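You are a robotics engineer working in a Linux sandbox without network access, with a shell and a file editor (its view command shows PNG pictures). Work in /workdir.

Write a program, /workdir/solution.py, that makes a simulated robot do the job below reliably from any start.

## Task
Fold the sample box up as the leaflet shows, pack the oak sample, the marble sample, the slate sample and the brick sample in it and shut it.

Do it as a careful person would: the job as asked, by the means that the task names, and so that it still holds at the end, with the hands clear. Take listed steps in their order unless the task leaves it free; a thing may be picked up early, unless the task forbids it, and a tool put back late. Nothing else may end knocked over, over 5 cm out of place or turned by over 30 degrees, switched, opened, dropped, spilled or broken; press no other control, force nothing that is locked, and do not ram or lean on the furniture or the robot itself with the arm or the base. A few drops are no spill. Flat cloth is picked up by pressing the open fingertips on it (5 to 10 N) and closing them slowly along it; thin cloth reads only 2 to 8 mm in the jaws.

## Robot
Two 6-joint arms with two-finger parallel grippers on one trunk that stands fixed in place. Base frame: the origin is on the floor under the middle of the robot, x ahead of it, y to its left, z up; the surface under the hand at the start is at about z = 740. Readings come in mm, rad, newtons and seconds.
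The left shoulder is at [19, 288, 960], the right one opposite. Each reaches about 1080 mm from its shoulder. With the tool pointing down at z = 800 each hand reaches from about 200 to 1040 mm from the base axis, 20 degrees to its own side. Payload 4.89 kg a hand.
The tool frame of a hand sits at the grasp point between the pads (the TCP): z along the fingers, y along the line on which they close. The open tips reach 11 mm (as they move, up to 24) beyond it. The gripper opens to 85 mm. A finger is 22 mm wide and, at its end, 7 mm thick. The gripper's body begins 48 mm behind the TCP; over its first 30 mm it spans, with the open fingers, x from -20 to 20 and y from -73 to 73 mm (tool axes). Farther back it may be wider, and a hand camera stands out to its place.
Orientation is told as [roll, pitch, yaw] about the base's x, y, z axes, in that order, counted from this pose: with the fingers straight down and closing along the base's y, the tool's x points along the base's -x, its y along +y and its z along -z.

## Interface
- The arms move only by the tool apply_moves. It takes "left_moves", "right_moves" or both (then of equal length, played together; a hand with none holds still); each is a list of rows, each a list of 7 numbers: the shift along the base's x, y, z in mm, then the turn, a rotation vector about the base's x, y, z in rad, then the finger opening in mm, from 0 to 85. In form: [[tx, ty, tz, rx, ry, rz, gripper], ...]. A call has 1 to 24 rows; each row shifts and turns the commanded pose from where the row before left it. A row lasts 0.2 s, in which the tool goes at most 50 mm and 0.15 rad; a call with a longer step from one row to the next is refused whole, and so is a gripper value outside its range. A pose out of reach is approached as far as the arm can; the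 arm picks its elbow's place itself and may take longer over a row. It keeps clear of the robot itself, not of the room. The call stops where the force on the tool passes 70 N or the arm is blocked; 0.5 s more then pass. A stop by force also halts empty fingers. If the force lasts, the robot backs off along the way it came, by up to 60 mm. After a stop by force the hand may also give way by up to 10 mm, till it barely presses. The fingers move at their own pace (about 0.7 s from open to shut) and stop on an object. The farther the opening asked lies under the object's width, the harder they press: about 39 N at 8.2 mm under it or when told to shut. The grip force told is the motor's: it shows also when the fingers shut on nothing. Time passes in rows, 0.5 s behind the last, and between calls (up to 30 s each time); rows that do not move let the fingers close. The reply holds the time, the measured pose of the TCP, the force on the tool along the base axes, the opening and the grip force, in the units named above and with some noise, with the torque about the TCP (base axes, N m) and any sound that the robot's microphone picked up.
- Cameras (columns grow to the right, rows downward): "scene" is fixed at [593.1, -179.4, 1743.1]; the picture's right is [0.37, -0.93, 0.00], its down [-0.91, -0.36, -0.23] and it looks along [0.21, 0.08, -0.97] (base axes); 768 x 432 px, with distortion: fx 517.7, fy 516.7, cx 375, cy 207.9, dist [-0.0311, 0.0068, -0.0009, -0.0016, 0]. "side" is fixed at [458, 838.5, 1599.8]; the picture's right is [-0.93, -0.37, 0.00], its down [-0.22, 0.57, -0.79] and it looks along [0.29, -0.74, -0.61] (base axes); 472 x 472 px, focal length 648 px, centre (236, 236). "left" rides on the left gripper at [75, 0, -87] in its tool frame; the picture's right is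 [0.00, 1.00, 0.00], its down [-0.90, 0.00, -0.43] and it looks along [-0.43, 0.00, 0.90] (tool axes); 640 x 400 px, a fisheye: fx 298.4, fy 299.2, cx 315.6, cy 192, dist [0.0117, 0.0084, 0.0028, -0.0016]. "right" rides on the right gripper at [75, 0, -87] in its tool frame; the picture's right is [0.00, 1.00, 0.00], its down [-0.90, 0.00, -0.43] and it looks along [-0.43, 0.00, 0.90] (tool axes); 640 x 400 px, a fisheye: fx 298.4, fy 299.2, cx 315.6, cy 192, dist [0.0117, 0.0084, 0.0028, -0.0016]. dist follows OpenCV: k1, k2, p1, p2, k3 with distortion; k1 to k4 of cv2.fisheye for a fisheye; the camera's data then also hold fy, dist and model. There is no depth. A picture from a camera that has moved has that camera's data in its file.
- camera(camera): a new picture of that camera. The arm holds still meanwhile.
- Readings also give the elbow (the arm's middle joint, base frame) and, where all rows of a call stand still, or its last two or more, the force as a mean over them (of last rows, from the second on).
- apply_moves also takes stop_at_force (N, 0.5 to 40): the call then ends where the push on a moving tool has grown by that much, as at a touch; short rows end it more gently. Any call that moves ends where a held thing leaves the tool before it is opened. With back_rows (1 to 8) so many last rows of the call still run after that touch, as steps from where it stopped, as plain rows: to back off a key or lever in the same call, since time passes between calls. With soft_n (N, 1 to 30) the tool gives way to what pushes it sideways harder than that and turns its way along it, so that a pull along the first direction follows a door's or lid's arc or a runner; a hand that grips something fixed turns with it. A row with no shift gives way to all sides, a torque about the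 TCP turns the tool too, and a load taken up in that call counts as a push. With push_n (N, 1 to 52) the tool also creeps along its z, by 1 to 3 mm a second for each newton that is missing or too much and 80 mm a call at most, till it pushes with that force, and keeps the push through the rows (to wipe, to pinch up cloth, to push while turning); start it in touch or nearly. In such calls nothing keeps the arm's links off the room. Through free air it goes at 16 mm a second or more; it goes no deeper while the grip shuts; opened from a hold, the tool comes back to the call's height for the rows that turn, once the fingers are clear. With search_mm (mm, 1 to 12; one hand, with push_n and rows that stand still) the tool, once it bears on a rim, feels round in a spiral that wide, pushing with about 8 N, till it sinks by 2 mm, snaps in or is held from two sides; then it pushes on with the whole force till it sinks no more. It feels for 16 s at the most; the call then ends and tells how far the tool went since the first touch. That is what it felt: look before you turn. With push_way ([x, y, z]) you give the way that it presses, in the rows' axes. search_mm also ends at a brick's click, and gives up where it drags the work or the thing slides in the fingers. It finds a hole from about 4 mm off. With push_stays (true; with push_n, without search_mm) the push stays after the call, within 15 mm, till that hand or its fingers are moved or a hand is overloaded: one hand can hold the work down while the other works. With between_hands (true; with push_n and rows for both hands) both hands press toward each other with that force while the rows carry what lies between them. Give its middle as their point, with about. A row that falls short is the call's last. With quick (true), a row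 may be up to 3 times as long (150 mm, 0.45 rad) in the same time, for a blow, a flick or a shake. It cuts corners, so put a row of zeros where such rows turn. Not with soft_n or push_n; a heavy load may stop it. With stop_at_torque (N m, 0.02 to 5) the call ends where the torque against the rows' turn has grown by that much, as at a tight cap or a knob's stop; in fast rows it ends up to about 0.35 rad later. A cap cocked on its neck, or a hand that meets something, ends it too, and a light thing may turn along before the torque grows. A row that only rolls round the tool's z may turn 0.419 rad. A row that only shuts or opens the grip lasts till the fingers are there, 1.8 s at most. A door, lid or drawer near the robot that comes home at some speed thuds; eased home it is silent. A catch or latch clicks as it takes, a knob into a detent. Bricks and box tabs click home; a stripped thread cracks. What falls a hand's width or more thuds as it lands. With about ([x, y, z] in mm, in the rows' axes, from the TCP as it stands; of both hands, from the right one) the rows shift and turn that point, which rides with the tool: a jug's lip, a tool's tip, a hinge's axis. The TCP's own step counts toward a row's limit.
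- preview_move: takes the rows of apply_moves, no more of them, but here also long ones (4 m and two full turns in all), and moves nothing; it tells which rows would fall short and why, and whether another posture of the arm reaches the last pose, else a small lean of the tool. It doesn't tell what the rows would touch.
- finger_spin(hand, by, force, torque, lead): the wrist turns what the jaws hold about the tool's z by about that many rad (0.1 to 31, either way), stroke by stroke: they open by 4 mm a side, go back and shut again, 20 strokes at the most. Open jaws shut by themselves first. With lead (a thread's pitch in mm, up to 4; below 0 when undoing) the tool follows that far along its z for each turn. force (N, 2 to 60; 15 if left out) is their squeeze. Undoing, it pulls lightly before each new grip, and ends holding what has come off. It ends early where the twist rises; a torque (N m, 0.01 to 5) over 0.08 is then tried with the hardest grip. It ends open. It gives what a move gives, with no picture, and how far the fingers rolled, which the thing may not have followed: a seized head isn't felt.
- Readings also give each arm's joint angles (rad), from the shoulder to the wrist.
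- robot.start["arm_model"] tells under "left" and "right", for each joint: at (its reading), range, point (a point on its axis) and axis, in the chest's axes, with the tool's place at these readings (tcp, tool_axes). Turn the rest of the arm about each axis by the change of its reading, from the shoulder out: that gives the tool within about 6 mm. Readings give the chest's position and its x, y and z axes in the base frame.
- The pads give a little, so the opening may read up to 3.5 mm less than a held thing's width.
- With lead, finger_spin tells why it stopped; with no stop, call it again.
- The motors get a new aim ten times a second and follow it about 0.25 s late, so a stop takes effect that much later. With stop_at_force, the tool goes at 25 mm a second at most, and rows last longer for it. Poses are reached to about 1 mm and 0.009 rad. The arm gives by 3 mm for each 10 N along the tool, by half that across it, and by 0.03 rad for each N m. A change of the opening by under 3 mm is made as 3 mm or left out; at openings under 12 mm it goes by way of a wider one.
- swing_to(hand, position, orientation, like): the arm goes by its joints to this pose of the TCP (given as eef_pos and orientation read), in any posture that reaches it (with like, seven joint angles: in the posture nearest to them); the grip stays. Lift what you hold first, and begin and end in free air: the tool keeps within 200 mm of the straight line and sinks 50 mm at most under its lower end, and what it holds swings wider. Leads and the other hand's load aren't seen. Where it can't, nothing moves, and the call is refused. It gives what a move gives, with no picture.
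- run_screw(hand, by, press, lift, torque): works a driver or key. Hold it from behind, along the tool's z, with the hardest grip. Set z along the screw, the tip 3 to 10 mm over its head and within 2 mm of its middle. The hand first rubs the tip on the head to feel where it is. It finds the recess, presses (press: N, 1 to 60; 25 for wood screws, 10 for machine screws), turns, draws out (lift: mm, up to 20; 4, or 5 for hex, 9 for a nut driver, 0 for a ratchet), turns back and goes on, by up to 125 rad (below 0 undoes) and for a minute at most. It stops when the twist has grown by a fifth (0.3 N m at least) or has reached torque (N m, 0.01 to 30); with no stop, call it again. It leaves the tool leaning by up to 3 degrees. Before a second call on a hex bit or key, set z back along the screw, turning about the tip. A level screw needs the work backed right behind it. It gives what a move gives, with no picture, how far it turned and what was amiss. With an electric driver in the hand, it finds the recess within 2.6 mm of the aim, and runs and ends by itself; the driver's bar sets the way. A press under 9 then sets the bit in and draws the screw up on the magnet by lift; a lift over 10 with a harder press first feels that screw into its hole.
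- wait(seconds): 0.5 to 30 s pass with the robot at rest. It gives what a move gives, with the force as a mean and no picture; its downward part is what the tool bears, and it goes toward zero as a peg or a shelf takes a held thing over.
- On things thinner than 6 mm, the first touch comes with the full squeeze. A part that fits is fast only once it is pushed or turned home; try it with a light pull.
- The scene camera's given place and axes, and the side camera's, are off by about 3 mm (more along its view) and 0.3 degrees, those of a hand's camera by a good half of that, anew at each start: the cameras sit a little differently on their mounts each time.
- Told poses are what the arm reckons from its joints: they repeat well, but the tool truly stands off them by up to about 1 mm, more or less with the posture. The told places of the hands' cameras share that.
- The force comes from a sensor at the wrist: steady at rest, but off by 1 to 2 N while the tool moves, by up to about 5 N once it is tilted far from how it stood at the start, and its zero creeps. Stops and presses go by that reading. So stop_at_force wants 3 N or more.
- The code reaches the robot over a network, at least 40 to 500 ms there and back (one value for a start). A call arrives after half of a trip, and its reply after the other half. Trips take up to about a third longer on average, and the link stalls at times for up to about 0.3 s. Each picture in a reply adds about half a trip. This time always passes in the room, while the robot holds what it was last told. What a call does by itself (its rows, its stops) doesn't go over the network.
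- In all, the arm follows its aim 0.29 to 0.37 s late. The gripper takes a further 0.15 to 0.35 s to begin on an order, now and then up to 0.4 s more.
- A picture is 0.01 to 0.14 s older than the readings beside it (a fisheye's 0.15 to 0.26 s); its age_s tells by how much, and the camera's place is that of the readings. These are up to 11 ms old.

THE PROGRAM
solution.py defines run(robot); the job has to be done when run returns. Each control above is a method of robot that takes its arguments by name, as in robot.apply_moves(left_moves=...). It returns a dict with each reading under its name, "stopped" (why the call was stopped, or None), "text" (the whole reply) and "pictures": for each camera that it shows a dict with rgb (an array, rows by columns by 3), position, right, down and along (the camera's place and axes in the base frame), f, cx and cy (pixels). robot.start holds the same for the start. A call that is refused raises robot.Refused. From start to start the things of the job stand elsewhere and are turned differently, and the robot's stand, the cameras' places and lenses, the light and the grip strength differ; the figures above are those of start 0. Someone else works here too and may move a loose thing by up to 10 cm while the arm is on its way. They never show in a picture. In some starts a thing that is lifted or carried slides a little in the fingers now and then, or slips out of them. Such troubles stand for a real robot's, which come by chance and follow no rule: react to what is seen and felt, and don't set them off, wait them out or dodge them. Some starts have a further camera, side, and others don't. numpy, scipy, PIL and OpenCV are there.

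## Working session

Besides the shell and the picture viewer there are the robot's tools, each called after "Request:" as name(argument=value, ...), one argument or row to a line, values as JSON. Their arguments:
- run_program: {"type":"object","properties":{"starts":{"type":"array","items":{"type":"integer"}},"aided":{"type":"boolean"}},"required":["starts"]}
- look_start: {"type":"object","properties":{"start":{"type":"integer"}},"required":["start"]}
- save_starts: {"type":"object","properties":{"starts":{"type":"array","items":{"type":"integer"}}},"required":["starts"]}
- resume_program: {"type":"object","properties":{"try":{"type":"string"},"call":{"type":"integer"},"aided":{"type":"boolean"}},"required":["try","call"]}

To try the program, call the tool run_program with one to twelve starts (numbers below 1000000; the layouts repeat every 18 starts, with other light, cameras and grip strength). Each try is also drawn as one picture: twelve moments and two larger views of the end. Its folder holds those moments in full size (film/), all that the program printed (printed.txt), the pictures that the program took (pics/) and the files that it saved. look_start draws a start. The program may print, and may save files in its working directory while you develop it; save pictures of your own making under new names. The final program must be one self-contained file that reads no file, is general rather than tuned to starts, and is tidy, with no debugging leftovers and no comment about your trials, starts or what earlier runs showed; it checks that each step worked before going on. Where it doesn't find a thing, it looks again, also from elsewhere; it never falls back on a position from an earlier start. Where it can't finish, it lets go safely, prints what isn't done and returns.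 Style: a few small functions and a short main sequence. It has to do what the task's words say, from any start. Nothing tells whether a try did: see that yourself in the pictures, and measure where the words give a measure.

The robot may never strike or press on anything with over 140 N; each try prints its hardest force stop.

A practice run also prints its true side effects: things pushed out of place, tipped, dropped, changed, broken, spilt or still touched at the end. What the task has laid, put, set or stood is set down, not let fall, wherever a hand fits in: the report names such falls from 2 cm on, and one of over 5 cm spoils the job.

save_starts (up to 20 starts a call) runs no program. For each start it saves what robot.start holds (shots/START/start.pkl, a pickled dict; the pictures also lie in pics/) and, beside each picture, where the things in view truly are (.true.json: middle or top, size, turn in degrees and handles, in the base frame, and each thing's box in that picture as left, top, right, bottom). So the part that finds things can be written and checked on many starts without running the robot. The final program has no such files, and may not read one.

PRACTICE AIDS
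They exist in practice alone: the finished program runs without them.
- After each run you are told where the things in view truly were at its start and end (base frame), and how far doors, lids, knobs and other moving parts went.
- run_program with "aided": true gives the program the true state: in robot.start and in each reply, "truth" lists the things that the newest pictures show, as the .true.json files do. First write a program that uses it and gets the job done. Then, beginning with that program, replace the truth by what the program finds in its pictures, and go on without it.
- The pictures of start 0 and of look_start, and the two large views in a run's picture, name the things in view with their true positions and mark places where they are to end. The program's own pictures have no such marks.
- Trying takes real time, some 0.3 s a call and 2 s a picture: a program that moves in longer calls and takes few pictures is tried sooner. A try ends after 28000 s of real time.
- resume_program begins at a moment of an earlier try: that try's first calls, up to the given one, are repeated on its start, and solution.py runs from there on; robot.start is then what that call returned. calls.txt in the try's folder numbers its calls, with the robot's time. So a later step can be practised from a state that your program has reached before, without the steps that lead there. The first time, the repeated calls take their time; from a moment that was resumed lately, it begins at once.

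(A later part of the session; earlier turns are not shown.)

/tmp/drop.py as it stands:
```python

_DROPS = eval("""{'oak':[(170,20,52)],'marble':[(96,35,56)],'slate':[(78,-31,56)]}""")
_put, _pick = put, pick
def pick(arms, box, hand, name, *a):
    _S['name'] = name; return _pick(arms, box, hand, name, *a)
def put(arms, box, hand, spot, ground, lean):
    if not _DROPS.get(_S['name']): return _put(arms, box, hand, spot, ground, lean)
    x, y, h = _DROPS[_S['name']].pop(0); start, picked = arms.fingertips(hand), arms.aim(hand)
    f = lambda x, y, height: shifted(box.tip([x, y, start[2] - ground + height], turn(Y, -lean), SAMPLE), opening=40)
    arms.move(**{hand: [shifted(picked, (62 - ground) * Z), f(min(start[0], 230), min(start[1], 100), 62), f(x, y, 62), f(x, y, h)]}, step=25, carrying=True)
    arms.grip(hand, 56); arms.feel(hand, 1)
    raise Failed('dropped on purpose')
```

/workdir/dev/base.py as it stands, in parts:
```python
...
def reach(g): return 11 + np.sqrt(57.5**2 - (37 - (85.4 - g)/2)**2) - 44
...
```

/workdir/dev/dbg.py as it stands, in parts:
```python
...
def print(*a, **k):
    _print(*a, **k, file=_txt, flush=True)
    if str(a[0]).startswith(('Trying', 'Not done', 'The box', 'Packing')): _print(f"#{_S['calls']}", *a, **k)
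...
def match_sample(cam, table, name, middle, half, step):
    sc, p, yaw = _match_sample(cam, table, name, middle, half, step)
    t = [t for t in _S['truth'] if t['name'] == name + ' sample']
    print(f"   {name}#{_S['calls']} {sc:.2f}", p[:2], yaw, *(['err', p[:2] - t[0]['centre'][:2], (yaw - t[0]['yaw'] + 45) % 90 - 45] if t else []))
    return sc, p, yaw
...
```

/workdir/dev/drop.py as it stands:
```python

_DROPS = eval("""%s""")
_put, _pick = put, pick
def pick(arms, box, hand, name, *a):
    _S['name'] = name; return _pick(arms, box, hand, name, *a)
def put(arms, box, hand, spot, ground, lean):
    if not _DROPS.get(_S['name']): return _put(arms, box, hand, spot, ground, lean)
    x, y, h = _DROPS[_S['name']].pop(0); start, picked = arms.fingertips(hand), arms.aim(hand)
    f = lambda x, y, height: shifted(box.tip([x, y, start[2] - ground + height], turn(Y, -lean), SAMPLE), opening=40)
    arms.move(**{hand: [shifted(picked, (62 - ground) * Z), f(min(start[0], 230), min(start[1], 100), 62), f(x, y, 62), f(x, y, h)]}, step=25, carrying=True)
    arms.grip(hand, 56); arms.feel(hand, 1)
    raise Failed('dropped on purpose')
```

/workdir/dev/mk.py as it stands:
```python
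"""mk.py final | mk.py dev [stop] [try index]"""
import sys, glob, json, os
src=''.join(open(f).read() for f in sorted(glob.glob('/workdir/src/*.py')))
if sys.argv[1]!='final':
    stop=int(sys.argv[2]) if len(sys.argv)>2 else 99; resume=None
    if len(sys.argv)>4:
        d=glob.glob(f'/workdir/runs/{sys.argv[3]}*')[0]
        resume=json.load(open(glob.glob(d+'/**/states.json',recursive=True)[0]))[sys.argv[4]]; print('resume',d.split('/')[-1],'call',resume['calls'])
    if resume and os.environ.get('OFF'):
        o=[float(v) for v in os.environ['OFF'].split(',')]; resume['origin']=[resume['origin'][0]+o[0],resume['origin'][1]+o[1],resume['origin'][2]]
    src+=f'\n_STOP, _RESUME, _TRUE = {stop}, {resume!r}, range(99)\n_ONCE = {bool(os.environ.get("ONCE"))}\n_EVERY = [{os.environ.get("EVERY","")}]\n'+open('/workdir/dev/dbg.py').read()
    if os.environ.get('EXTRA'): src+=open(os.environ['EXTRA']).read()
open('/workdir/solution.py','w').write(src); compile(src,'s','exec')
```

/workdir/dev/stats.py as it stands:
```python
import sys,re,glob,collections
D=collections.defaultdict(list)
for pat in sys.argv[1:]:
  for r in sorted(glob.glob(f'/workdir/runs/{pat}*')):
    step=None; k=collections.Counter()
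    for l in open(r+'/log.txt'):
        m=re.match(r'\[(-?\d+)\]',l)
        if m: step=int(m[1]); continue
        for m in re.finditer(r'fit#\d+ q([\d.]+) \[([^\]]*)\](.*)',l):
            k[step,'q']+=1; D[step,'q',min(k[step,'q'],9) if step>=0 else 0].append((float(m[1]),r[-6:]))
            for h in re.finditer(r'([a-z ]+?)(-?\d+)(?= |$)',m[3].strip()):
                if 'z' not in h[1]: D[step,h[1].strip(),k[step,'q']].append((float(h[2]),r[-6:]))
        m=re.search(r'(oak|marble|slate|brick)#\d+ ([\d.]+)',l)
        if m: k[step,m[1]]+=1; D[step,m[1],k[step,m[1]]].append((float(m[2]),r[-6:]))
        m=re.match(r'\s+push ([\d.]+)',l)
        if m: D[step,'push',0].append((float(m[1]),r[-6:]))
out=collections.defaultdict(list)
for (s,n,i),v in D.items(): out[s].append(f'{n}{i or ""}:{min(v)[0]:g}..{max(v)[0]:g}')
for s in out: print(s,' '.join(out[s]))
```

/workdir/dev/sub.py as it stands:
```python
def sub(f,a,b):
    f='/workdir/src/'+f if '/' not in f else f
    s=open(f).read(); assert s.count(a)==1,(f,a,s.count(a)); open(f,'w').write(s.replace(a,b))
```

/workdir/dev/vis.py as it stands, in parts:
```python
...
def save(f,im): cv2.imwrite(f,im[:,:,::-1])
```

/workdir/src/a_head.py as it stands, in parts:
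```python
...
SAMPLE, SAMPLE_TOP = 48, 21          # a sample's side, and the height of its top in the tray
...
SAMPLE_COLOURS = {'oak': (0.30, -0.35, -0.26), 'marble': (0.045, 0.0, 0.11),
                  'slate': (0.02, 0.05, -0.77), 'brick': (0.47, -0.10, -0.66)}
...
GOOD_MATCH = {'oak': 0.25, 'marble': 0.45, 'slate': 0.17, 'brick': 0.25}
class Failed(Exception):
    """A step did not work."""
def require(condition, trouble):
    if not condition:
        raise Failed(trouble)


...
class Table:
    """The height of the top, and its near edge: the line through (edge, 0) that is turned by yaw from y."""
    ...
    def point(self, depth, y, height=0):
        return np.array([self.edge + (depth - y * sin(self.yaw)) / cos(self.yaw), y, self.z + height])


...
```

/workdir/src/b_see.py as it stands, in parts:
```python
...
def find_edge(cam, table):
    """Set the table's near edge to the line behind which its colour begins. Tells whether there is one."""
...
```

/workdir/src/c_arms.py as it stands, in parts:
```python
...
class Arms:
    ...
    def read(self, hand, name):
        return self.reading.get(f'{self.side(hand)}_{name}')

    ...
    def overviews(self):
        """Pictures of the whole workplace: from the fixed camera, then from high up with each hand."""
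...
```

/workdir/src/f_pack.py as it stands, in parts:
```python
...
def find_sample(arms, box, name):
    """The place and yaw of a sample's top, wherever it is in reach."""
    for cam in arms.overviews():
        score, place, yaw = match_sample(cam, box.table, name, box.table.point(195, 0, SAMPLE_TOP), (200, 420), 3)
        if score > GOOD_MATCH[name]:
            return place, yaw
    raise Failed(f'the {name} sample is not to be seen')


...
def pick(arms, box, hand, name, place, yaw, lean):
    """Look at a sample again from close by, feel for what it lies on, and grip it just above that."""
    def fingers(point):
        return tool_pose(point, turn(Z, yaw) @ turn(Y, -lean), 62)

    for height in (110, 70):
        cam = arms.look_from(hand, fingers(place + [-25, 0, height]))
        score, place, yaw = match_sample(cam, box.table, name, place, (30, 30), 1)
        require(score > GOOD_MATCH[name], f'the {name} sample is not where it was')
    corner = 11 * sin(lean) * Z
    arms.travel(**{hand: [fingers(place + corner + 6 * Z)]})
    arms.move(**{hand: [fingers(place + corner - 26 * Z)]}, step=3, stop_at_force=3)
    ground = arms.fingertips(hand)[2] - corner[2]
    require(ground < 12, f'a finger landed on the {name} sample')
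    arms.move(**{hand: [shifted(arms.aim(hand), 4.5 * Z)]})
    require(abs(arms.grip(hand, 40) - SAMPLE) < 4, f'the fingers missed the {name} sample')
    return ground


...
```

View /workdir/v/slip70059.png

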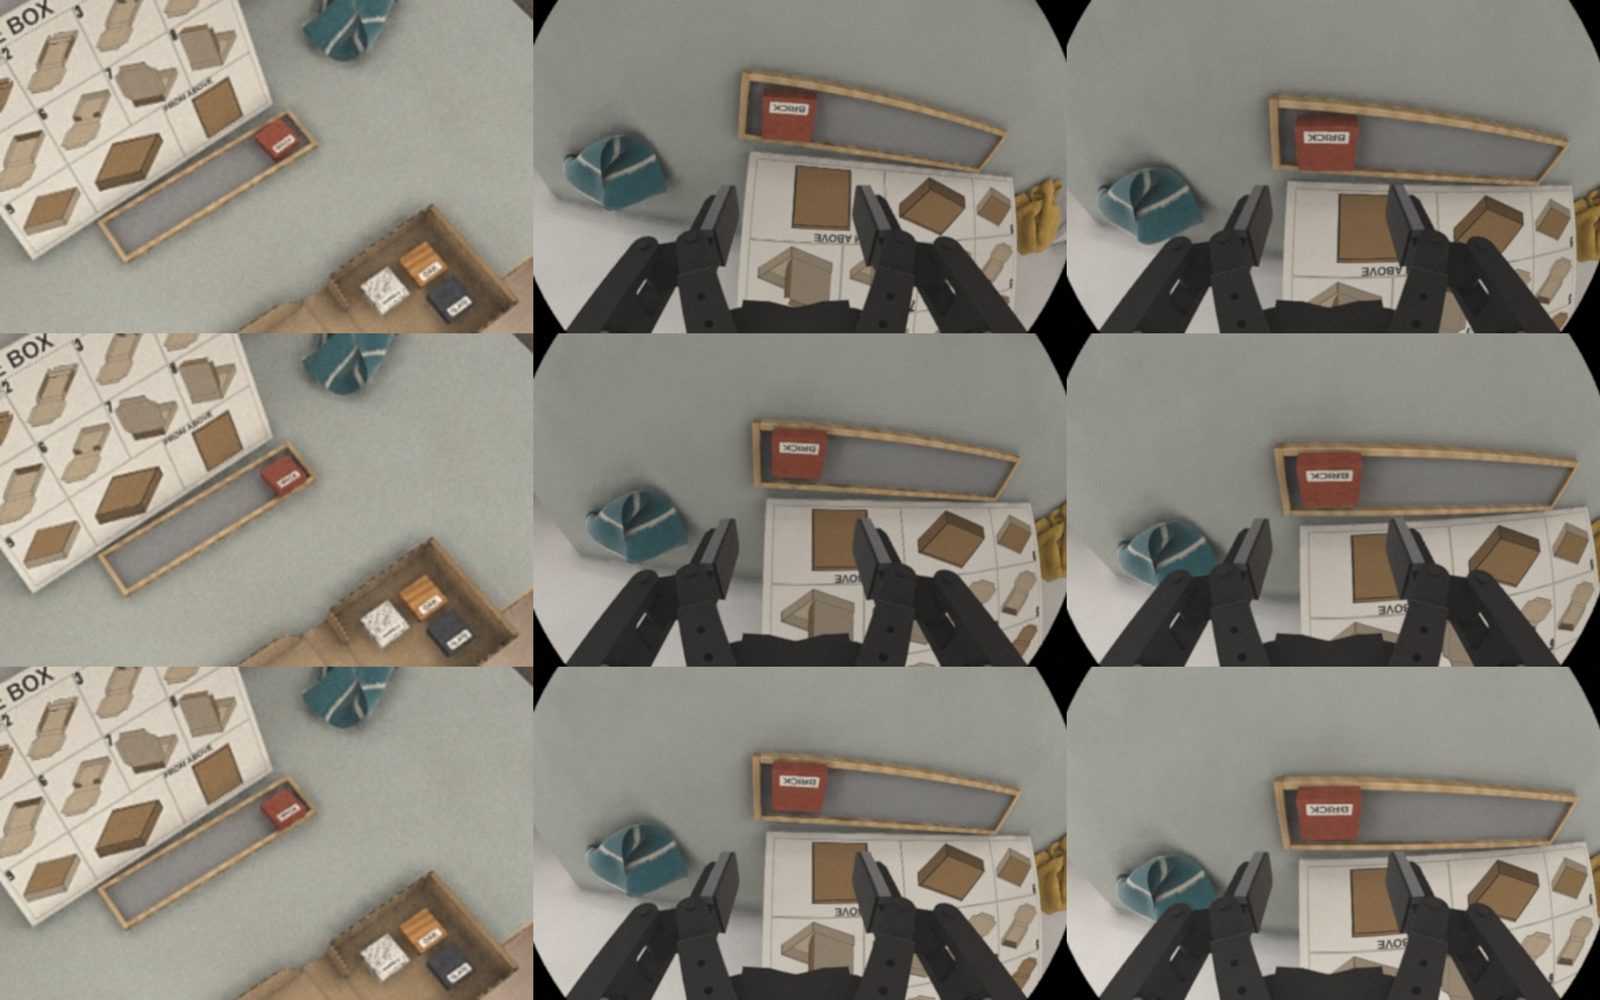

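```bash
cd /workdir && ls dev; cat runs/060_start70059/pics/324_right.json; echo; cat dev/drop.sh; sed -n 1,200p dev/dbg.py
```

```text
base.py
col.py
dbg.py
drop.py
drop.sh
dry.py
e1.py
e2.py
e3.py
e4.py
e5.py
e6.py
e7.py
e8.py
e9.py
edgetest.py
final_v1.py
fv.py
grid.py
mk.py
mk.sh
mkprev.sh
mv.sh
ov.py
prev.py
reach.py
s2.py
s3.py
stats.py
steps.py
sub.py
t1.py
t2.py
t3.py
t4.py
t5.py
t6.py
t7.py
t8.py
t9.py
vis.py
{"position": [812.2, -67.0, 911.0], "right": [0.0197, 0.9998, 0.0002], "down": [0.7458, -0.0148, 0.666], "along": [0.6659, -0.0131, -0.7459], "f": 298.4, "cx": 315.6, "cy": 192.0, "fy": 299.2, "dist": [0.0117, 0.0084, 0.0028, -0.0016], "model": "fisheye", "age_s": 0.187}
#!/bin/bash
# drop.sh "{...}" stop try index
cd /workdir; python3 -c "import sys; open('/tmp/drop.py','w').write(open('dev/drop.py').read() % sys.argv[1])" "$1"; shift; EXTRA=/tmp/drop.py python3 dev/mk.py dev "$@"


# ======== development logging ========
import json as _json, time as _time
np.set_printoptions(precision=1, suppress=True, linewidth=200)
_S = dict(calls=0, truth=[], arms=None, states={})
_txt = open('log.txt', 'w'); _print = print
def print(*a, **k):
    _print(*a, **k, file=_txt, flush=True)
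    if str(a[0]).startswith(('Trying', 'Not done', 'The box', 'Packing')): _print(f"#{_S['calls']}", *a, **k)
def _short(n):
    for a, b in (('sample box ', ''), ('left ', 'L'), ('right ', 'R'), ('front ', 'f'), ('back ', 'b'), ('lid wing', 'wg'), ('lid flap', 'flap'), ('ear', 'e'), ('side', 's'), ('inner wall', 'in'), ('wall top', 'top'), ('wall', 'w')): n = n.replace(a, b)
    return n
def _true_pose():
    T = {t['name'].replace('sample box ', ''): t for t in _S['truth']}
    if 'sample box' not in T: return None
    A, B = [0j], [complex(*T['sample box']['centre'][:2])]
    flat = all(abs(t.get('now', 0)) < 0.5 for t in T.values())
    piv = {'back wall': 91.5j, 'front wall': -91.5j, 'left side': -86.5, 'right side': 86.5}
    if flat: piv.update({'lid': 130.6j, 'lid flap': 303.4j, 'wall top': -130.6j, 'inner wall': -137.3j})
    for n, p in piv.items():
        if n in T: A.append(p); B.append(complex(*T[n]['pivot'][:2]))
    A, B = np.array(A), np.array(B)
    r = np.sum((B - B.mean()) * np.conj(A - A.mean())) + 1e-3 * np.exp(1j * np.radians(T['sample box']['yaw'])); r /= abs(r); o = B.mean() - r * A.mean()
    return np.array([o.real, o.imag, (np.degrees(np.angle(r)) + 90) % 180 - 90])
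class _Robot:
    def __init__(s, r): s.r = r; s.start = r.start; s.Refused = r.Refused; s.aided = 'truth' in r.start
    def __getattr__(s, name):
        def call(**kw):
            rep = getattr(s.r, name)(**kw); _S['calls'] += 1
            if name == 'camera': _S['truth'] = rep.get('truth') or []
            extra = [l[:110] for l in rep['text'].split('\n') if name != 'camera' and not l.startswith(('clock', 'left_', 'right_', 'chest', 'left joints', 'right joints', 'truth')) and 'as much as was asked' not in l]
            if extra: print('   !!', _S['calls'], extra)
            if 'left_ft_force' in rep:
                _log.write(f"{_S['calls']} {rep['clock']} {name} " + ' '.join(f"|{h} {_S['arms'].box.local(np.array(rep[d+'_eef_pos']) + (Rotation.from_euler('xyz', rep[d+'_orientation']).as_matrix() @ DOWN)[:, 2] * finger_reach(rep[d+'_opening']))} F{np.array(rep[d+'_ft_force']) @ _S['arms'].box.axes} g{rep[d+'_opening']}" for h, d in ((h, _S['arms'].side(h)) for h in 'FK')) + f' {extra or ""}\n'); _log.flush()
                if name == 'apply_moves' and _S.get('index') in _EVERY and s.aided:
                    hand = 'K' if _S['arms'].side('K') + '_moves' in kw and _S['arms'].side('F') + '_moves' not in kw else 'F'
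                    T = {}
                    for c in ([_S['arms'].side(hand)] + (['scene'] if _S['index'] > 10 else [])):
                        T.update({t['name']: t for t in s.r.camera(camera=c).get('truth') or []}); _S['calls'] += 1
                    _log.write('        ' + ' '.join(f"{_short(n)}{t['now']:.0f}" for n, t in sorted(T.items()) if abs(t.get('now', 0)) > 0.5 and not ('ear' in n and 'back' in n or 'side' in n and 'inside' not in n and 85 < t['now'] < 92)) + '\n')
            return rep
        return call
_log = open('moves.txt', 'w')
def _angles(arms, *cams):
    if not arms.robot.aided: return
    T = {}
    for c in cams:
        arms.robot.camera(camera=arms.side(c) if c in END else c); T.update({t['name']: t for t in _S['truth']})
    print('     true', _true_pose(), ' '.join(f"{_short(n)}{t['now']:.0f}" for n, t in sorted(T.items()) if abs(t.get('now', 0)) > 0.5))
_fit_box, _match_sample, _bend, _attempt = fit_box, match_sample, bend, attempt
def fit_box(cam, box, hinges=(), ways=(X, Y)):
    seen, q = _fit_box(cam, box, hinges, ways); t = _true_pose(); p = np.array([*seen.origin[:2], seen.yaw])
    if q > 0.55 or 'model' in cam and cam['model'] == 'fisheye':
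        print(f"   fit#{_S['calls']} q{q:.2f}", p, f'z{seen.origin[2]:.1f}' if len(ways) > 2 else '', *([] if t is None else ['err', p - t]), *[f'{_short(h)}{seen.folds[h]:.0f}' for h in hinges])
    else: print(f'   fit q{q:.2f}', end='')
    return seen, q
def match_sample(cam, table, name, middle, half, step):
    sc, p, yaw = _match_sample(cam, table, name, middle, half, step)
    t = [t for t in _S['truth'] if t['name'] == name + ' sample']
    print(f"   {name}#{_S['calls']} {sc:.2f}", p[:2], yaw, *(['err', p[:2] - t[0]['centre'][:2], (yaw - t[0]['yaw'] + 45) % 90 - 45] if t else []))
    return sc, p, yaw
def bend(*a):
    push = _bend(*a); print(f'   push {push:.1f}'); return push
def attempt(arms, box, title, step, *details):
    if _ONCE and _S.get('failed'): return False
    index = [s[0] for s in STEPS].index(title) - 2; _S['arms'] = arms; _S['index'] = index
    if _RESUME and index < _RESUME['index']: return True
    if _RESUME and index == _RESUME['index']:
        r = _RESUME; box.table.z, box.table.edge, box.table.yaw = r['table']; box.origin, box.yaw, box.mirror, box.folds = np.array(r['origin']), r['yaw'], r['mirror'], r['folds']
        box.folds = {**dict.fromkeys(PANELS, 0.0), **box.folds}; arms.clicks = r.get('clicks', 0); box.taken = [tuple(t) for t in r['taken']]; arms.camera_shifts = {k: np.array(v) for k, v in r['shifts'].items()}; _S['calls'] = r['calls']
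        arms.aims = {k: (np.array(v[0]), np.array(v[1]), v[2]) for k, v in r['aims'].items()}
    if index > _STOP: return True
    _S['states'][index] = dict(index=index, calls=_S['calls'], table=[box.table.z, box.table.edge, box.table.yaw], origin=box.origin, yaw=box.yaw, mirror=box.mirror, folds=dict(box.folds), taken=list(box.taken), shifts=dict(arms.camera_shifts), aims=dict(arms.aims), clicks=arms.clicks)
    _json.dump(_S['states'], open('states.json', 'w'), default=lambda a: np.asarray(a).tolist())
    if index == _STOP: return True
    print(f"[{index}] {title} #{_S['calls']} t{arms.reading['clock']:.0f}"); _log.write(f'[{index}] {title}\n')
    if _ONCE:
        try: step(arms, box, *details); ok = True
        except (Failed, arms.robot.Refused) as e: print('Trying', title, e); ok = False
    else: ok = _attempt(arms, box, title, step, *details)
    if index < 0: print('   cal', f'edge {box.table.edge:.1f} {box.table.yaw} z {box.table.z:.1f}', *arms.camera_shifts.values())
    if index in _TRUE: _angles(arms, *(['F'] if index < 9 else ['K'] if index < 16 else ['scene']))
    return ok
_run = run
def run(robot):
    robot = _Robot(robot)
    if 'left_eef_pos' not in robot.start: robot.start = {**robot.start, **robot.r.wait(seconds=0.5)}
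    _run(robot)
```

```bash
cd /workdir && ls runs/060_start70021/pics/*.png | tail -42 | xargs -n1 basename | tr '\n' ' '; ls runs | tail -60 | tr '\n' ' '
```

```text
096_right.png 106_right.png 162_right.png 168_right.png 200_left.png 211_left.png 222_left.png 234_left.png 242_left.png 246_scene.png 248_scene.png 250_left.png 252_left.png 264_scene.png 266_scene.png 268_scene.png 270_scene.png 272_left.png 274_left.png 286_scene.png 288_scene.png 290_scene.png 292_scene.png 294_left.png 296_left.png 305_scene.png 307_scene.png 309_left.png 311_left.png 323_scene.png 325_scene.png 327_scene.png 329_scene.png 331_right.png 333_right.png 344_scene.png 346_scene.png 357_left.png 373_right.png 386_right.png 388_right.png 394_scene.png 041_start11 041_start14 041_start9 042_start14 043_start14 044_start19 044_start20 044_start26 044_start27 044_start29 044_start30 045_start27 046_start27 047_start29 048_start29 049_start22 049_start23 049_start25 049_start28 049_start31 049_start37 050_start22 051_start37 052_start28 053_start51 053_start52 053_start53 053_start54 053_start55 053_start57 054_start1010 054_start1019 054_start2002 054_start3016 054_start40013 054_start50007 055_start40013 056_start40013 057_start40013 058_start123456 058_start234567 058_start345680 058_start456791 058_start567895 058_start678915 058_start789026 058_start901237 059_start345680 060_start70002 060_start70021 060_start70040 060_start70059 060_start70078 060_start70097 060_start70116 060_start70135 060_start70154 060_start70173 060_start70192 060_start70211 
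```

```bash
cd /workdir && python3 - <<'E'
from PIL import Image
d='runs/060_start70021/pics/'
names=['292_scene','294_left','296_left','307_scene','309_left','311_left']
W=Image.new('RGB',(1920,800))
for i,n in enumerate(names):
    im=Image.open(d+n+'.png').convert('RGB')
    W.paste(im.resize((640,400)),((i%3)*640,(i//3)*400))
W.resize((1600,667)).save('v/slip70021.png')
E
grep -n "left the tool" -B8 -A3 runs/058_start234567/moves.txt | cut -c1-200 | tail -30
```

```text
242-258 627.1 apply_moves |F [-286.2 -342.   270.1] F[-0.  -0.4  0.3] g0.0 |K [-246.1  517.7  270.5] F[ 0.5 -0.6 -0.3] g0.0 
243-260 629.0 apply_moves |F [-286.9 -341.8  270.1] F[-0.  -0.3  0.4] g0.0 |K [-245.6  517.9  270.5] F[ 0.3 -0.6 -0.2] g0.0 
244-262 636.3 apply_moves |F [283.4  41.2 129.8] F[ 1.6 -1.3  1. ] g61.9 |K [-245.6  517.7  269.5] F[ 0.8 -0.3 -0.4] g0.0 
245-264 639.1 apply_moves |F [282.1  38.8  91.3] F[ 2.  -1.1  0.9] g61.9 |K [-245.5  517.6  269.6] F[ 0.7 -0.6 -0.3] g0.0 
246-266 641.6 apply_moves |F [306.7  38.   34.6] F[ 1.6 -1.7  1.4] g61.9 |K [-245.7  517.5  269.7] F[ 0.6 -0.7 -0.3] g0.0 
247-267 644.3 apply_moves |F [306.5  38.3  11.9] F[ 2.3 -1.1  2.3] g61.9 |K [-245.6  517.6  269.6] F[ 0.8 -0.6 -0.1] g0.0 
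248-268 645.3 apply_moves |F [306.7  38.4  16.3] F[ 1.8 -1.   0.8] g61.9 |K [-245.5  517.6  269.6] F[ 0.8 -0.6 -0.3] g0.0 
249-269 648.1 apply_moves |F [308.5  38.4  14.5] F[ 2.4 -1.3  1.4] g48.0 |K [-245.6  517.6  269.6] F[ 0.6 -0.8 -0.3] g0.0 
250:270 650.1 apply_moves |F [240.4  38.3  57.7] F[ 1.9 -1.4  1. ] g39.6 |K [-245.7  517.5  269.6] F[ 0.5 -0.7 -0.2] g0.0 ['stopped in row 6 (right hand): the held thing left the tool; the commanded p
251-271 651.5 apply_moves |F [208.8  38.9 132.6] F[ 1.3 -1.1  0.7] g39.6 |K [-245.5  517.5  269.6] F[ 0.6 -0.5 -0.3] g0.0 
252-272 653.0 apply_moves |F [209.2  38.4 212.3] F[ 1.9 -0.9  1.1] g39.6 |K [-245.5  517.6  269.6] F[ 0.6 -0.6 -0.4] g0.0 
253-273 657.0 apply_moves |F [-286.9 -341.2  269.4] F[-0.1 -0.5 -0.6] g0.0 |K [-245.5  517.6  269.6] F[ 0.3 -0.8 -0.5] g0.0 
--
295-[21] tuck the wings in
296-326 777.1 apply_moves |F [ -0.9 -89.2 191.1] F[ 0.2 -1.3  0.2] g0.0 |K [ 91.2 228.9 263. ] F[ 1.6  0.1 -0.6] g0.0 
297-327 781.5 apply_moves |F [-289.9 -338.9  270.4] F[-0.2 -0.3  0.7] g0.0 |K [-241.5  519.4  270.7] F[ 0.7 -0.5 -0.5] g0.0 
298-328 785.3 apply_moves |F [-127.4  219.7  205.6] F[-0.4 -0.7  1.4] g25.9 |K [126.5 202.4 206.4] F[ 3.  -0.9 -0.6] g0.0 
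299-329 786.7 apply_moves |F [-126.7  219.7  115.2] F[ 0.5 -0.2  2.1] g25.9 |K [127.9 203.  116. ] F[ 2.9 -0.6 -0.6] g0.0 
300-330 788.8 apply_moves |F [-94.  219.8 115.6] F[-5.6  0.   1.1] g25.6 |K [ 93.1 202.6 117. ] F[ 8.1 -2.  -1.3] g0.0 
301-331 792.0 apply_moves |F [-83.2  80.2 162.5] F[-2.7 -0.6  2.1] g26.4 |K [ 92.1  58.1 163. ] F[ 6.9 -0.2 -1.1] g0.0 
302-332 795.2 apply_moves |F [-80.2 -15.8  69.8] F[-4.9 -2.8  5.8] g28.1 |K [ 88.9 -37.   67. ] F[ 7.4 -1.1 -1.3] g0.0 
303:333 796.8 apply_moves |F [-90.9 -15.5  72.3] F[ 0.6 -1.5  1.3] g25.9 |K [ 99.9 -37.7  71.8] F[ 4.  -1.6 -1.7] g0.0 ['stopped in row 4 (right hand): the held thing left the tool; the commanded pose
304-334 797.8 apply_moves |F [-90.3 -15.   72.5] F[ 0.8 -1.5  1.4] g25.9 |K [100.7 -36.9  71.8] F[ 3.8 -1.7 -1.7] g0.0 
305-335 799.4 apply_moves |F [-101.2  -15.2  128.4] F[ 0.3 -1.   1.1] g25.9 |K [111.9 -37.1 126.7] F[ 3.9 -1.8 -1.4] g0.0 
306-336 800.9 apply_moves |F [-102.1  -15.5  208.5] F[ 0.1 -0.5  1.3] g25.9 |K [111.6 -37.2 127. ] F[ 3.7 -1.5 -1.6] g0.0 
```

View /workdir/v/slip70021.png

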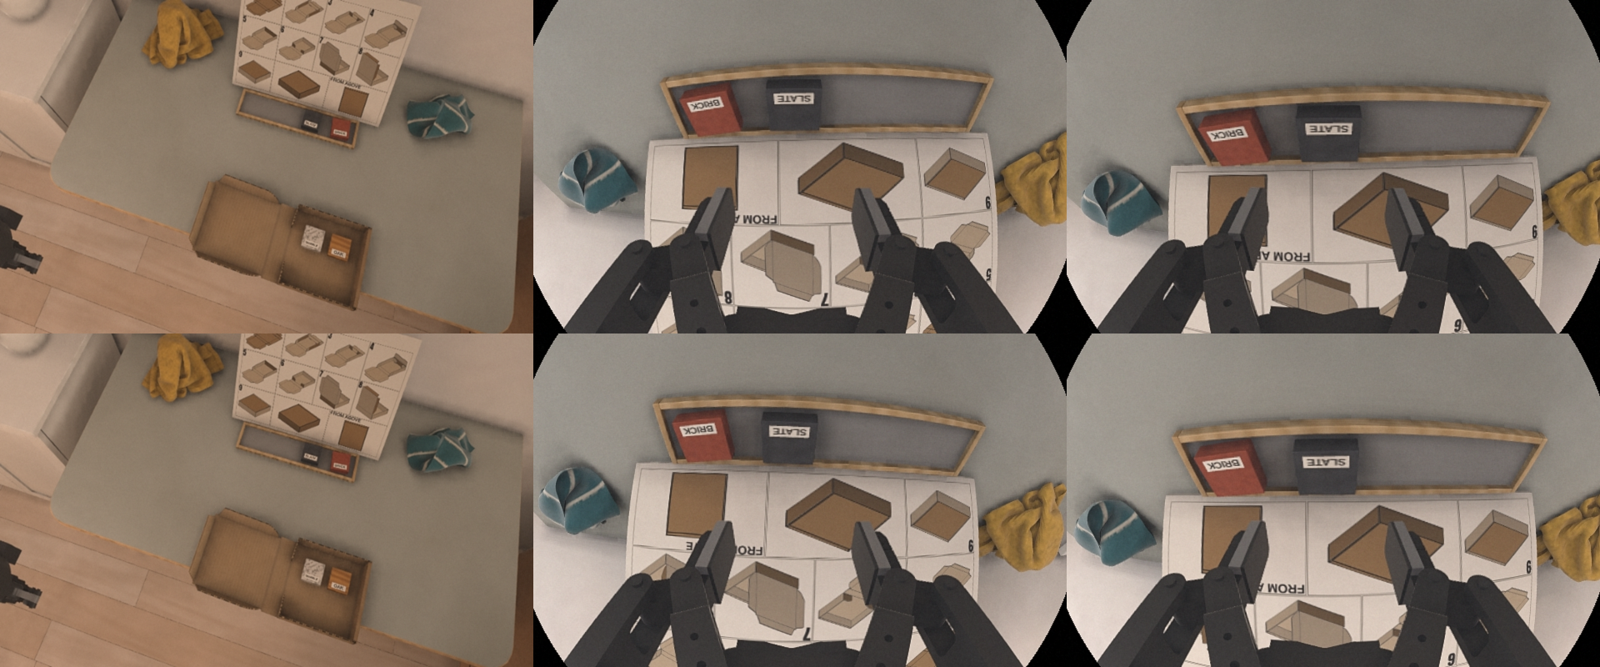

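```bash
cd /workdir && cat > dev/tilt.py <<'E'
import sys, json, glob, numpy as np, cv2
sys.path.insert(0,'/workdir/dev')
src=''.join(open(f).read() for f in sorted(glob.glob('/workdir/src/*.py')))
exec(src)
def load(p):
    c=json.load(open(p+'.json')); c['rgb']=cv2.imread(p+'.png')[...,::-1].copy()
    for k in ('position','right','down','along'): c[k]=np.array(c[k],float)
    return c
def table_for(d):
    t=Table(); find_edge(load(sorted(glob.glob(d+'*_scene.png'))[1][:-4]),t); return t
if __name__=='__main__':
    d='/workdir/runs/060_start70059/pics/'; t=table_for(d); print(t.edge,t.yaw)
    for n in ['305_scene','320_scene','330_scene']:
        print(n,*match_sample(load(d+n),t,'brick',t.point(195,0,SAMPLE_TOP),(200,420),3))
    for n in ['307_right','309_right','322_right','324_right','332_right','334_right']:
        c=load(d+n)
        for dz in (0,4,8):
            print(n,dz,*match_sample(c,t,'brick',np.array([945,-65,761.+dz]),(30,30),1))
        print('   absent:',[round(float(match_sample(c,t,nm,np.array([951,y,761.]),(30,30),1)[0]),2) for nm in SAMPLE_COLOURS for y in (14,)], 'wrong sample:',[round(float(match_sample(c,t,nm,np.array([945,-65,761.]),(30,30),1)[0]),2) for nm in SAMPLE_COLOURS])
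E
python3 dev/tilt.py
```

```text
604.0 0.0
305_scene 0.41420245 [951.24816398 -61.12380942 761.        ] 9
320_scene 0.35831776 [943.55393114 -67.7155676  761.        ] 3
330_scene 0.36077887 [943.55393114 -67.7155676  761.        ] 3
307_right 0 0.5289907 [944.78669103 -67.45433747 761.        ] 5
307_right 4 0.5037952 [942.75624272 -68.54869942 765.        ] 3
307_right 8 0.4457964 [939.80571754 -67.89011618 769.        ] 5
   absent: [0.0, 0.06, 0.07, 0.0] wrong sample: [0.01, 0.0, 0.01, 0.53]
309_right 0 0.49259087 [944.70116583 -67.44539798 761.        ] 3
309_right 4 0.43213645 [941.70527722 -67.60240584 765.        ] 3
309_right 8 0.34718212 [937.71075909 -67.81174967 769.        ] 3
   absent: [0.0, 0.07, 0.08, 0.0] wrong sample: [0.01, 0.01, 0.01, 0.49]
322_right 0 0.29966208 [938.65182335 -69.53788897 761.        ] 1
322_right 4 0.259689 [936.48017265 -70.27851933 765.        ] -1
322_right 8 0.22169955 [934.48047726 -70.24361451 769.        ] -1
   absent: [0.0, 0.06, 0.07, 0.0] wrong sample: [0.0, 0.01, 0.01, 0.3]
324_right 0 0.23333588 [939.65167105 -69.52043657 761.        ] 1
324_right 4 0.19944642 [936.65212796 -69.57279379 765.        ] 1
324_right 8 0.15309903 [933.65258488 -69.625151   769.        ] 1
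   absent: [0.0, 0.07, 0.08, 0.0] wrong sample: [0.0, 0.01, 0.02, 0.23]
332_right 0 0.31184766 [938.65182335 -69.53788897 761.        ] 1
332_right 4 0.27054277 [936.48017265 -70.27851933 765.        ] -1
332_right 8 0.22767468 [934.48047726 -70.24361451 769.        ] -1
   absent: [0.0, 0.06, 0.07, 0.0] wrong sample: [0.0, 0.01, 0.01, 0.31]
334_right 0 0.25257277 [939.65167105 -69.52043657 761.        ] 1
334_right 4 0.22011106 [936.48017265 -70.27851933 765.        ] -1
334_right 8 0.17665601 [933.65258488 -69.625151   769.        ] 1
   absent: [0.0, 0.07, 0.07, 0.0] wrong sample: [0.0, 0.01, 0.02, 0.25]
```

```bash
cd /workdir && cat dev/drop.py; python3 dev/stats.py 053 054 058 2>&1 | tail -30; python3 - <<'E'
import json,glob
s=json.load(open(glob.glob('/workdir/runs/058_start345680/**/states.json',recursive=True)[0]))['16']
print(s['origin'],s['yaw'],s['table'])
E
grep -E "oak|marble|slate|brick" runs/058_start345680/log.txt | head -30; python3 -c "
import json,glob
f=sorted(glob.glob('/workdir/shots/*/pics/000_scene.true.json'))[0]
d=json.load(open(f))
for t in (d if isinstance(d,list) else d.get('things',d)): 
    if 'sample box' not in t['name']: print(t)"
```

```text
_DROPS = eval("""%s""")
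_put, _pick = put, pick
def pick(arms, box, hand, name, *a):
    _S['name'] = name; return _pick(arms, box, hand, name, *a)
def put(arms, box, hand, spot, ground, lean):
    if not _DROPS.get(_S['name']): return _put(arms, box, hand, spot, ground, lean)
    x, y, h = _DROPS[_S['name']].pop(0); start, picked = arms.fingertips(hand), arms.aim(hand)
    f = lambda x, y, height: shifted(box.tip([x, y, start[2] - ground + height], turn(Y, -lean), SAMPLE), opening=40)
    arms.move(**{hand: [shifted(picked, (62 - ground) * Z), f(min(start[0], 230), min(start[1], 100), 62), f(x, y, 62), f(x, y, h)]}, step=25, carrying=True)
    arms.grip(hand, 56); arms.feel(hand, 1)
    raise Failed('dropped on purpose')
-2 q:0.91..0.97
-1 q:0.58..0.98
0 q1:0.61..0.98 q2:0.61..0.96 q3:0.61..0.97 q4:0.6..0.96 q5:0.96..0.98 push:6.3..8.5
1 q1:0.85..0.94 far s1:46..54 push:12.1..14.7
2 q1:0.78..0.92 far s1:86..90 push:12..13.5 q2:0.79..0.92
3 push:0.3..1.9
4 push:0.2..1.6
5 push:3.5..9.7
6 push:8.1..14.3
7 q1:0.72..0.89 fw1:88..91
8 q1:0.79..0.91
9 push:0.4..1.6
10 push:0.4..2
11 push:0.9..2.1 q1:0.85..0.95 bw1:38..40
12 push:0.6..5.6 q1:0.85..0.95 bw1:36..40
13 push:0.8..5 q1:0.86..0.97 bw1:35..39
14 push:2.2..10.3 q1:0.86..0.98 bw1:34..39
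15 push:0.4..1.5 q1:0.83..0.95 bw1:7..9
16 q1:0.95..0.99 bw1:1..12 oak1:0.48..0.66 oak2:0.43..0.66 oak3:0.39..0.64 q2:0.95..0.99 bw2:2..12 oak4:0.41..0.61 oak5:0.64..0.64 oak6:0.65..0.65 q3:0.98..0.98 bw3:2..2 oak7:0.47..0.47
17 q1:0.95..0.99 bw1:2..12 marble1:0.78..0.9 marble2:0.67..0.78 marble3:0.57..0.75 q2:0.95..0.99 bw2:2..12 marble4:0.8..0.98
18 q1:0.95..0.99 bw1:2..12 slate1:0.34..0.46 slate2:0.37..0.51 slate3:0.41..0.54 q2:0.95..0.99 bw2:2..12 slate4:0.37..0.67 slate5:0.32..0.32 slate6:0.23..0.23 q3:0.98..0.98 bw3:2..2 slate7:0.52..0.52
19 q1:0.95..0.99 bw1:2..11 brick1:0.43..0.64 brick2:0.38..0.67 brick3:0.34..0.66 q2:0.95..0.99 bw2:2..12 brick4:0.46..0.66
20 push:0.7..2.3 q1:0.92..0.96 bw1:40..41
21 q1:0.97..0.99 lid1:64..69
22 q1:0.97..0.99 q2:0.88..0.99 lid2:90..90
23 q1:0.94..0.98
[638.613376942336, -75.70343709808182, 739.7832676782459] 0.08100425451672749 [739.7832676782459, 598.0, 0.0]
[16] pack the oak sample #202 t515
   oak#207 0.60 [946.   87.8] 9
   oak#209 0.58 [944.7  86.3] 5
   oak#211 0.57 [945.3  85.9] 5
   oak#224 0.57 [ 667.  -107.7] -3
[17] pack the marble sample #224 t562
   marble#228 0.82 [948.6   8. ] 3
   marble#230 0.73 [948.2   7.5] -1
   marble#232 0.71 [947.8   8.1] -1
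   marble#245 0.94 [668.9 -42.7] 3
[18] pack the slate sample #245 t607
   slate#249 0.41 [951.3 -71.6] -3
   slate#251 0.46 [949.8 -73. ] -1
   slate#253 0.50 [950.4 -72.4] -1
   slate#266 0.59 [ 606.3 -109.1] 3
[19] pack the brick sample #266 t649
   brick#270 0.58 [ 953.4 -151. ] 9
   brick#272 0.67 [ 952.  -151.6] 7
   brick#274 0.66 [ 952.7 -151.9] 7
   brick#287 0.57 [602.8 -43.2] 3
{'name': 'oak sample', 'centre': [950.0, -18.0, 753.0], 'size': [48.0, 48.0, 16.0], 'yaw': -87.0, 'tilt': 0, 'foot_top_z': [745.0, 761.0], 'box': [349, 118, 379, 148]}
{'name': 'marble sample', 'centre': [950.0, -97.0, 753.0], 'size': [48.0, 48.0, 16.0], 'yaw': -94.0, 'tilt': 0, 'foot_top_z': [745.0, 761.0], 'box': [385, 131, 417, 163]}
{'name': 'slate sample', 'centre': [949.0, -176.0, 753.0], 'size': [48.0, 48.0, 16.0], 'yaw': -92.0, 'tilt': 0, 'foot_top_z': [745.0, 761.0], 'box': [422, 144, 453, 177]}
{'name': 'brick sample', 'centre': [948.0, -255.0, 753.0], 'size': [48.0, 48.0, 16.0], 'yaw': -85.0, 'tilt': 0, 'foot_top_z': [745.0, 761.0], 'box': [459, 159, 490, 189]}
```

```bash
cd /workdir && python3 - <<'E'
import sys; sys.path.insert(0,'dev')
from sub import sub
sub('f_pack.py','''    """The place and yaw of a sample's top, wherever it is in reach."""
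    for cam in arms.overviews():
        score, place, yaw = match_sample(cam, box.table, name, box.table.point(195, 0, SAMPLE_TOP), (200, 420), 3)
        if score > GOOD_MATCH[name]:
            return place, yaw
    raise Failed(f'the {name} sample is not to be seen')
''','''    """The place and yaw of a sample's top, wherever it is in reach. One that lies tilted matches less well."""
    matches = []
    for cam in arms.overviews():
        matches.append(match_sample(cam, box.table, name, box.table.point(195, 0, SAMPLE_TOP), (200, 420), 3))
        if matches[-1][0] > GOOD_MATCH[name]:
            break
    score, place, yaw = max(matches, key=lambda match: match[0])
    require(score > GOOD_MATCH[name] / 2, f'the {name} sample is not to be seen')
    return place, yaw
''')
sub('f_pack.py','''require(score > GOOD_MATCH[name], f'the {name} sample is not where it was')''','''require(score > GOOD_MATCH[name] / 2, f'the {name} sample is not where it was')''')
E
dev/drop.sh "{'oak':[(296,162,40)],'marble':[(286,83,40)],'slate':[(275,3,40)],'brick':[(262,-76,40)]}" 20 058_start345680 16
```

```text
resume 058_start345680 call 202
```

Request:
resume_program(
  try="058_start345680",
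  call=202,
)

```text
start 345680: the program ran to its end; ended at 857 s after 168 calls; force stops 0; side effects: none; picture: runs/061_start345680/film.png
truly, at the start (base frame, mm): sample box middle [757.0, -14.0, 741.0], turned 20.0 degrees; oak sample middle [948.0, 86.0, 753.0], turned -85.0 degrees; sample box inside top [757.0, -12.0, 743.0], turned 20.0 degrees; marble sample middle [950.0, 7.0, 753.0], turned -92.0 degrees; slate sample middle [953.0, -72.0, 753.0], turned -90.0 degrees; brick sample middle [955.0, -151.0, 753.0], turned -83.0 degrees; sample box left lid wing middle [591.0, 159.0, 741.0], turned to 0.0 degrees (shut 90.0, open 0.0); sample box left back ear middle [620.0, 53.0, 741.0], turned to 0.0 degrees (shut 90.0, open 0.0); sample box left front ear middle [696.0, -156.0, 741.0], turned to 0.0 degrees (shut 90.0, open 0.0); sample box lid middle [683.0, 190.0, 741.0], turned to -0.0 degrees (shut 90.0, open 0.0); sample box lid flap middle [648.0, 285.0, 741.0], turned to 0.0 degrees (shut 90.0, open 0.0); sample box inner wall middle [811.0, -161.0, 741.0], turned to 0.0 degrees (shut 90.0, open 0.0); sample box back wall middle [719.0, 90.0, 741.0], turned to -0.0 degrees (shut 90.0, open 0.0); sample box wall top middle [803.0, -140.0, 741.0], turned to 0.0 degrees (shut 90.0, open 0.0); sample box front wall middle [795.0, -119.0, 741.0], turned to -0.0 degrees (shut 90.0, open 0.0); sample box left side middle [657.0, -50.0, 741.0], turned to 0.0 degrees (shut 90.0, open 0.0)
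truly, at the end (base frame, mm): sample box middle [641.0, -74.0, 741.0], turned 0.0 degrees; oak sample middle [669.0, -106.0, 751.0], turned -89.0 degrees; sample box inside top [641.0, -72.0, 743.0], turned 0.0 degrees; marble sample middle [675.0, -42.0, 751.0], turned -89.0 degrees; slate sample middle [618.0, -107.0, 751.0], turned -89.0 degrees; brick sample middle [613.0, -41.0, 751.0], turned -90.0 degrees; sample box lid flap middle [639.0, 233.0, 782.0], turned to 64.6 degrees (shut 90.0, open 0.0); sample box left lid wing middle [552.0, 143.0, 771.0], turned to 66.1 degrees (shut 90.0, open 0.0); sample box wall top middle [641.0, -162.0, 781.0], turned to 90.6 degrees (shut 90.0, open 0.0); sample box front wall middle [641.0, -166.0, 761.0], turned to 89.2 degrees (shut 90.0, open 0.0); sample box inner wall middle [641.0, -159.0, 761.0], turned to 88.4 degrees (shut 90.0, open 0.0)
truly, parts that move: sample box left lid wing turns from 90 (shut) to 0 (open) degrees: 0 at the start, 0 to 66.1 on the way, 66.1 at the end; sample box left back ear turns from 90 (shut) to 0 (open) degrees: 0 at the start, 0 to 88.4 on the way, 88.4 at the end; sample box left front ear turns from 90 (shut) to 0 (open) degrees: 0 at the start, 0 to 0 on the way, 0 at the end; sample box lid turns from 90 (shut) to 0 (open) degrees: -0 at the start, -2.5 to -0 on the way, -2.5 at the end; sample box lid flap turns from 90 (shut) to 0 (open) degrees: 0 at the start, 0 to 64.6 on the way, 64.6 at the end; sample box inner wall turns from 90 (shut) to 0 (open) degrees: 0 at the start, 0 to 88.4 on the way, 88.4 at the end; sample box back wall turns from 90 (shut) to 0 (open) degrees: -0 at the start, -0 to 9 on the way, 9 at the end; sample box wall top turns from 90 (shut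) to 0 (open) degrees: 0 at the start, 0 to 90.6 on the way, 90.6 at the end
#218 Packing the oak sample: dropped on purpose
#256 Packing the marble sample: dropped on purpose
#294 Packing the slate sample: dropped on purpose
#332 Packing the brick sample: dropped on purpose
#347 Packing the brick sample: stopped in row 10 (right hand): the held thing left the tool; the commanded pose is now the measured one
#370 The box is folded, packed and shut.
```

```bash
cd /workdir; grep -E "oak|marble|slate|brick" runs/061_start345680/log.txt | cut -c1-150; grep -n "" runs/061_start345680/moves.txt | sed -n '1,400p' | grep -E "^[0-9]+:(22[4-9]|23[0-1]|26[2-9]|30[0-7]|33[89]|34[0-9]) " | cut -c1-170
```

```text
[16] pack the oak sample #202 t515
   oak#207 0.59 [946.   87.8] 9
   oak#209 0.58 [945.7  86.4] 5
   oak#211 0.55 [945.3  85.9] 3
Packing the oak sample: dropped on purpose
   oak#224 0.51 [935.8  91.5] -3
   oak#226 0.41 [937.3  89. ] -1
   oak#228 0.32 [937.9  89.6] -1
   oak#241 0.58 [ 664.  -107.6] -3
[17] pack the marble sample #241 t597
   marble#245 0.81 [948.6   8. ] 3
   marble#247 0.73 [948.2   7.6] -3
   marble#249 0.72 [947.8   8.2] -3
Packing the marble sample: dropped on purpose
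   marble#262 0.67 [927.5   9.9] 3
   marble#264 0.55 [925.   10.2] 5
   marble#266 0.49 [921.5  10.5] 5
   marble#279 0.94 [671.9 -42.6] 3
[18] pack the slate sample #279 t675
   slate#283 0.44 [951.3 -71.6] -3
   slate#285 0.48 [949.8 -72. ] -1
   slate#287 0.49 [950.4 -72.4] -1
Packing the slate sample: dropped on purpose
   slate#300 0.34 [904.8 -72.4] 3
   slate#302 0.32 [904.3 -71.9] 1
   slate#304 0.34 [903.9 -71.3] 1
   slate#317 0.62 [ 615.3 -108.6] 3
[19] pack the brick sample #317 t753
   brick#321 0.69 [ 953.4 -151. ] 9
   brick#323 0.61 [ 953.  -151.4] 7
   brick#325 0.63 [ 952.7 -151.9] 7
Packing the brick sample: dropped on purpose
   brick#338 0.54 [ 892.7 -151.5] 9
   brick#340 0.46 [ 892. -150.] 11
   brick#342 0.42 [ 892.7 -150.3] 11
Packing the brick sample: stopped in row 10 (right hand): the held thing left the tool; the commanded pose is now the measured one
   brick#353 0.68 [821.9 -91.6] -21
   brick#355 0.60 [820.4 -91.5] -21
   brick#357 0.56 [821.1 -91.2] -19
   brick#370 0.64 [608.8 -42.9] 3
18:225 566.0 apply_moves |F [-211.4 -351.9  270.8] F[-0.8  0.9  0.6] g0.0 |K [274.6 165.1 130.9] F[ 0.5 -0.2 -0.6] g62.4 
19:227 569.1 apply_moves |F [-211.4 -351.8  270.7] F[-0.5  0.3  0.7] g0.0 |K [276.6 162.9  90.9] F[ 0.3 -0.2 -0.3] g62.4 
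20:229 571.9 apply_moves |F [-211.6 -351.7  270.8] F[-0.8  0.5  0.9] g0.0 |K [302.3 163.1  29.4] F[ 1.   0.2 -0.1] g62.4 
21:230 574.2 apply_moves |F [-211.4 -351.7  270.8] F[-0.3  0.8  0.7] g0.0 |K [301.3 163.5  13.2] F[1.  0.4 0.5] g62.4 
22:231 575.2 apply_moves |F [-211.4 -351.7  270.7] F[-0.4  0.8  0.7] g0.0 |K [301.5 163.1  17.4] F[ 0.3  0.1 -0.9] g62.4 
47:263 644.8 apply_moves |F [-211.3 -351.4  270.7] F[-0.4  0.8  0.4] g0.0 |K [264.9  84.6 131.6] F[ 0.2  0.5 -0.6] g62.1 
48:265 648.0 apply_moves |F [-211.3 -351.4  270.7] F[-0.9  0.6  0.6] g0.0 |K [262.9  85.2  91.1] F[ 1.  -0.2  0.2] g62.1 
49:267 650.7 apply_moves |F [-211.5 -351.4  270.8] F[-1.2  0.5  0.8] g0.0 |K [284.2  85.   31. ] F[0.6 0.4 0.3] g62.1 
50:268 653.0 apply_moves |F [-211.3 -351.4  270.8] F[-1.1  0.7  0.1] g0.0 |K [284.5  85.8  14.3] F[ 1.  -0.3  0.4] g62.1 
51:269 654.1 apply_moves |F [-211.3 -351.4  270.7] F[-1.   1.   0.3] g0.0 |K [284.7  85.5  18.4] F[ 0.9  0.6 -0.6] g62.1 
76:301 721.7 apply_moves |F [242.3   0.4 130.6] F[-0.4  0.6  0.4] g62.1 |K [-204.7  507.8  270.5] F[ 0.2 -0.5 -0.6] g0.0 
77:303 724.6 apply_moves |F [240.7   1.   90.7] F[-0.4  0.8 -0.1] g62.1 |K [-204.7  507.6  270.5] F[-0.2 -0.4 -0.6] g0.0 
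78:305 727.5 apply_moves |F [265.9   1.8  28.5] F[-0.9  0.2  0.2] g62.1 |K [-204.6  507.7  270.5] F[ 0.4 -0.5 -0.5] g0.0 
79:306 730.5 apply_moves |F [265.3   2.2   1.9] F[-0.9  0.2  1.7] g62.1 |K [-204.7  507.6  270.6] F[ 0.4 -0.7 -0.1] g0.0 
80:307 731.6 apply_moves |F [265.2   2.2   6.1] F[-0.2  0.2  0.6] g62.1 |K [-204.7  507.6  270.5] F[ 0.5 -1.2 -0.4] g0.0 
105:339 798.0 apply_moves |F [228.1 -77.  130.8] F[-0.5  0.7  0. ] g62.1 |K [-204.9  507.7  270.5] F[ 0.8  0.4 -0.2] g0.0 
106:341 801.0 apply_moves |F [227.4 -76.   90.7] F[-0.4  0.3  0.3] g62.1 |K [-204.8  507.6  270.5] F[ 0.4  0.5 -0.8] g0.0 
107:343 804.0 apply_moves |F [253.7 -76.5  30. ] F[-0.7  0.5  0.7] g62.1 |K [-205.2  507.7  270.6] F[ 0.4  0.3 -1. ] g0.0 
108:344 807.0 apply_moves |F [253.8 -76.6   2. ] F[-0.6  0.7  1. ] g62.1 |K [-204.9  507.6  270.5] F[ 0.5  0.7 -1. ] g0.0 
109:345 808.0 apply_moves |F [253.7 -76.4   6.1] F[-0.6  0.8 -0.1] g62.1 |K [-204.9  507.6  270.5] F[ 0.4  0.7 -1. ] g0.0 
110:346 810.3 apply_moves |F [254.2 -76.3   3.3] F[-1.   0.3  0.6] g48.0 |K [-204.9  507.6  270.5] F[ 0.5  0.5 -1.1] g0.0 
111:347 813.0 apply_moves |F [147.2  16.   61.6] F[-0.2  0.9  0. ] g39.7 |K [-204.9  507.6  270.5] F[ 0.2 -0.  -0.3] g0.0 ['stopped in row 10 (right hand): the held thing
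112:348 814.4 apply_moves |F [137.9  16.5 127.9] F[-0.1  0.7 -0.6] g40.0 |K [-204.9  507.6  270.5] F[ 0.4  0.2 -0.3] g0.0 
113:349 815.9 apply_moves |F [137.7  16.3 208.1] F[-0.6  0.3 -0.6] g40.0 |K [-204.9  507.6  270.5] F[ 0.4  0.2 -0.4] g0.0 
```

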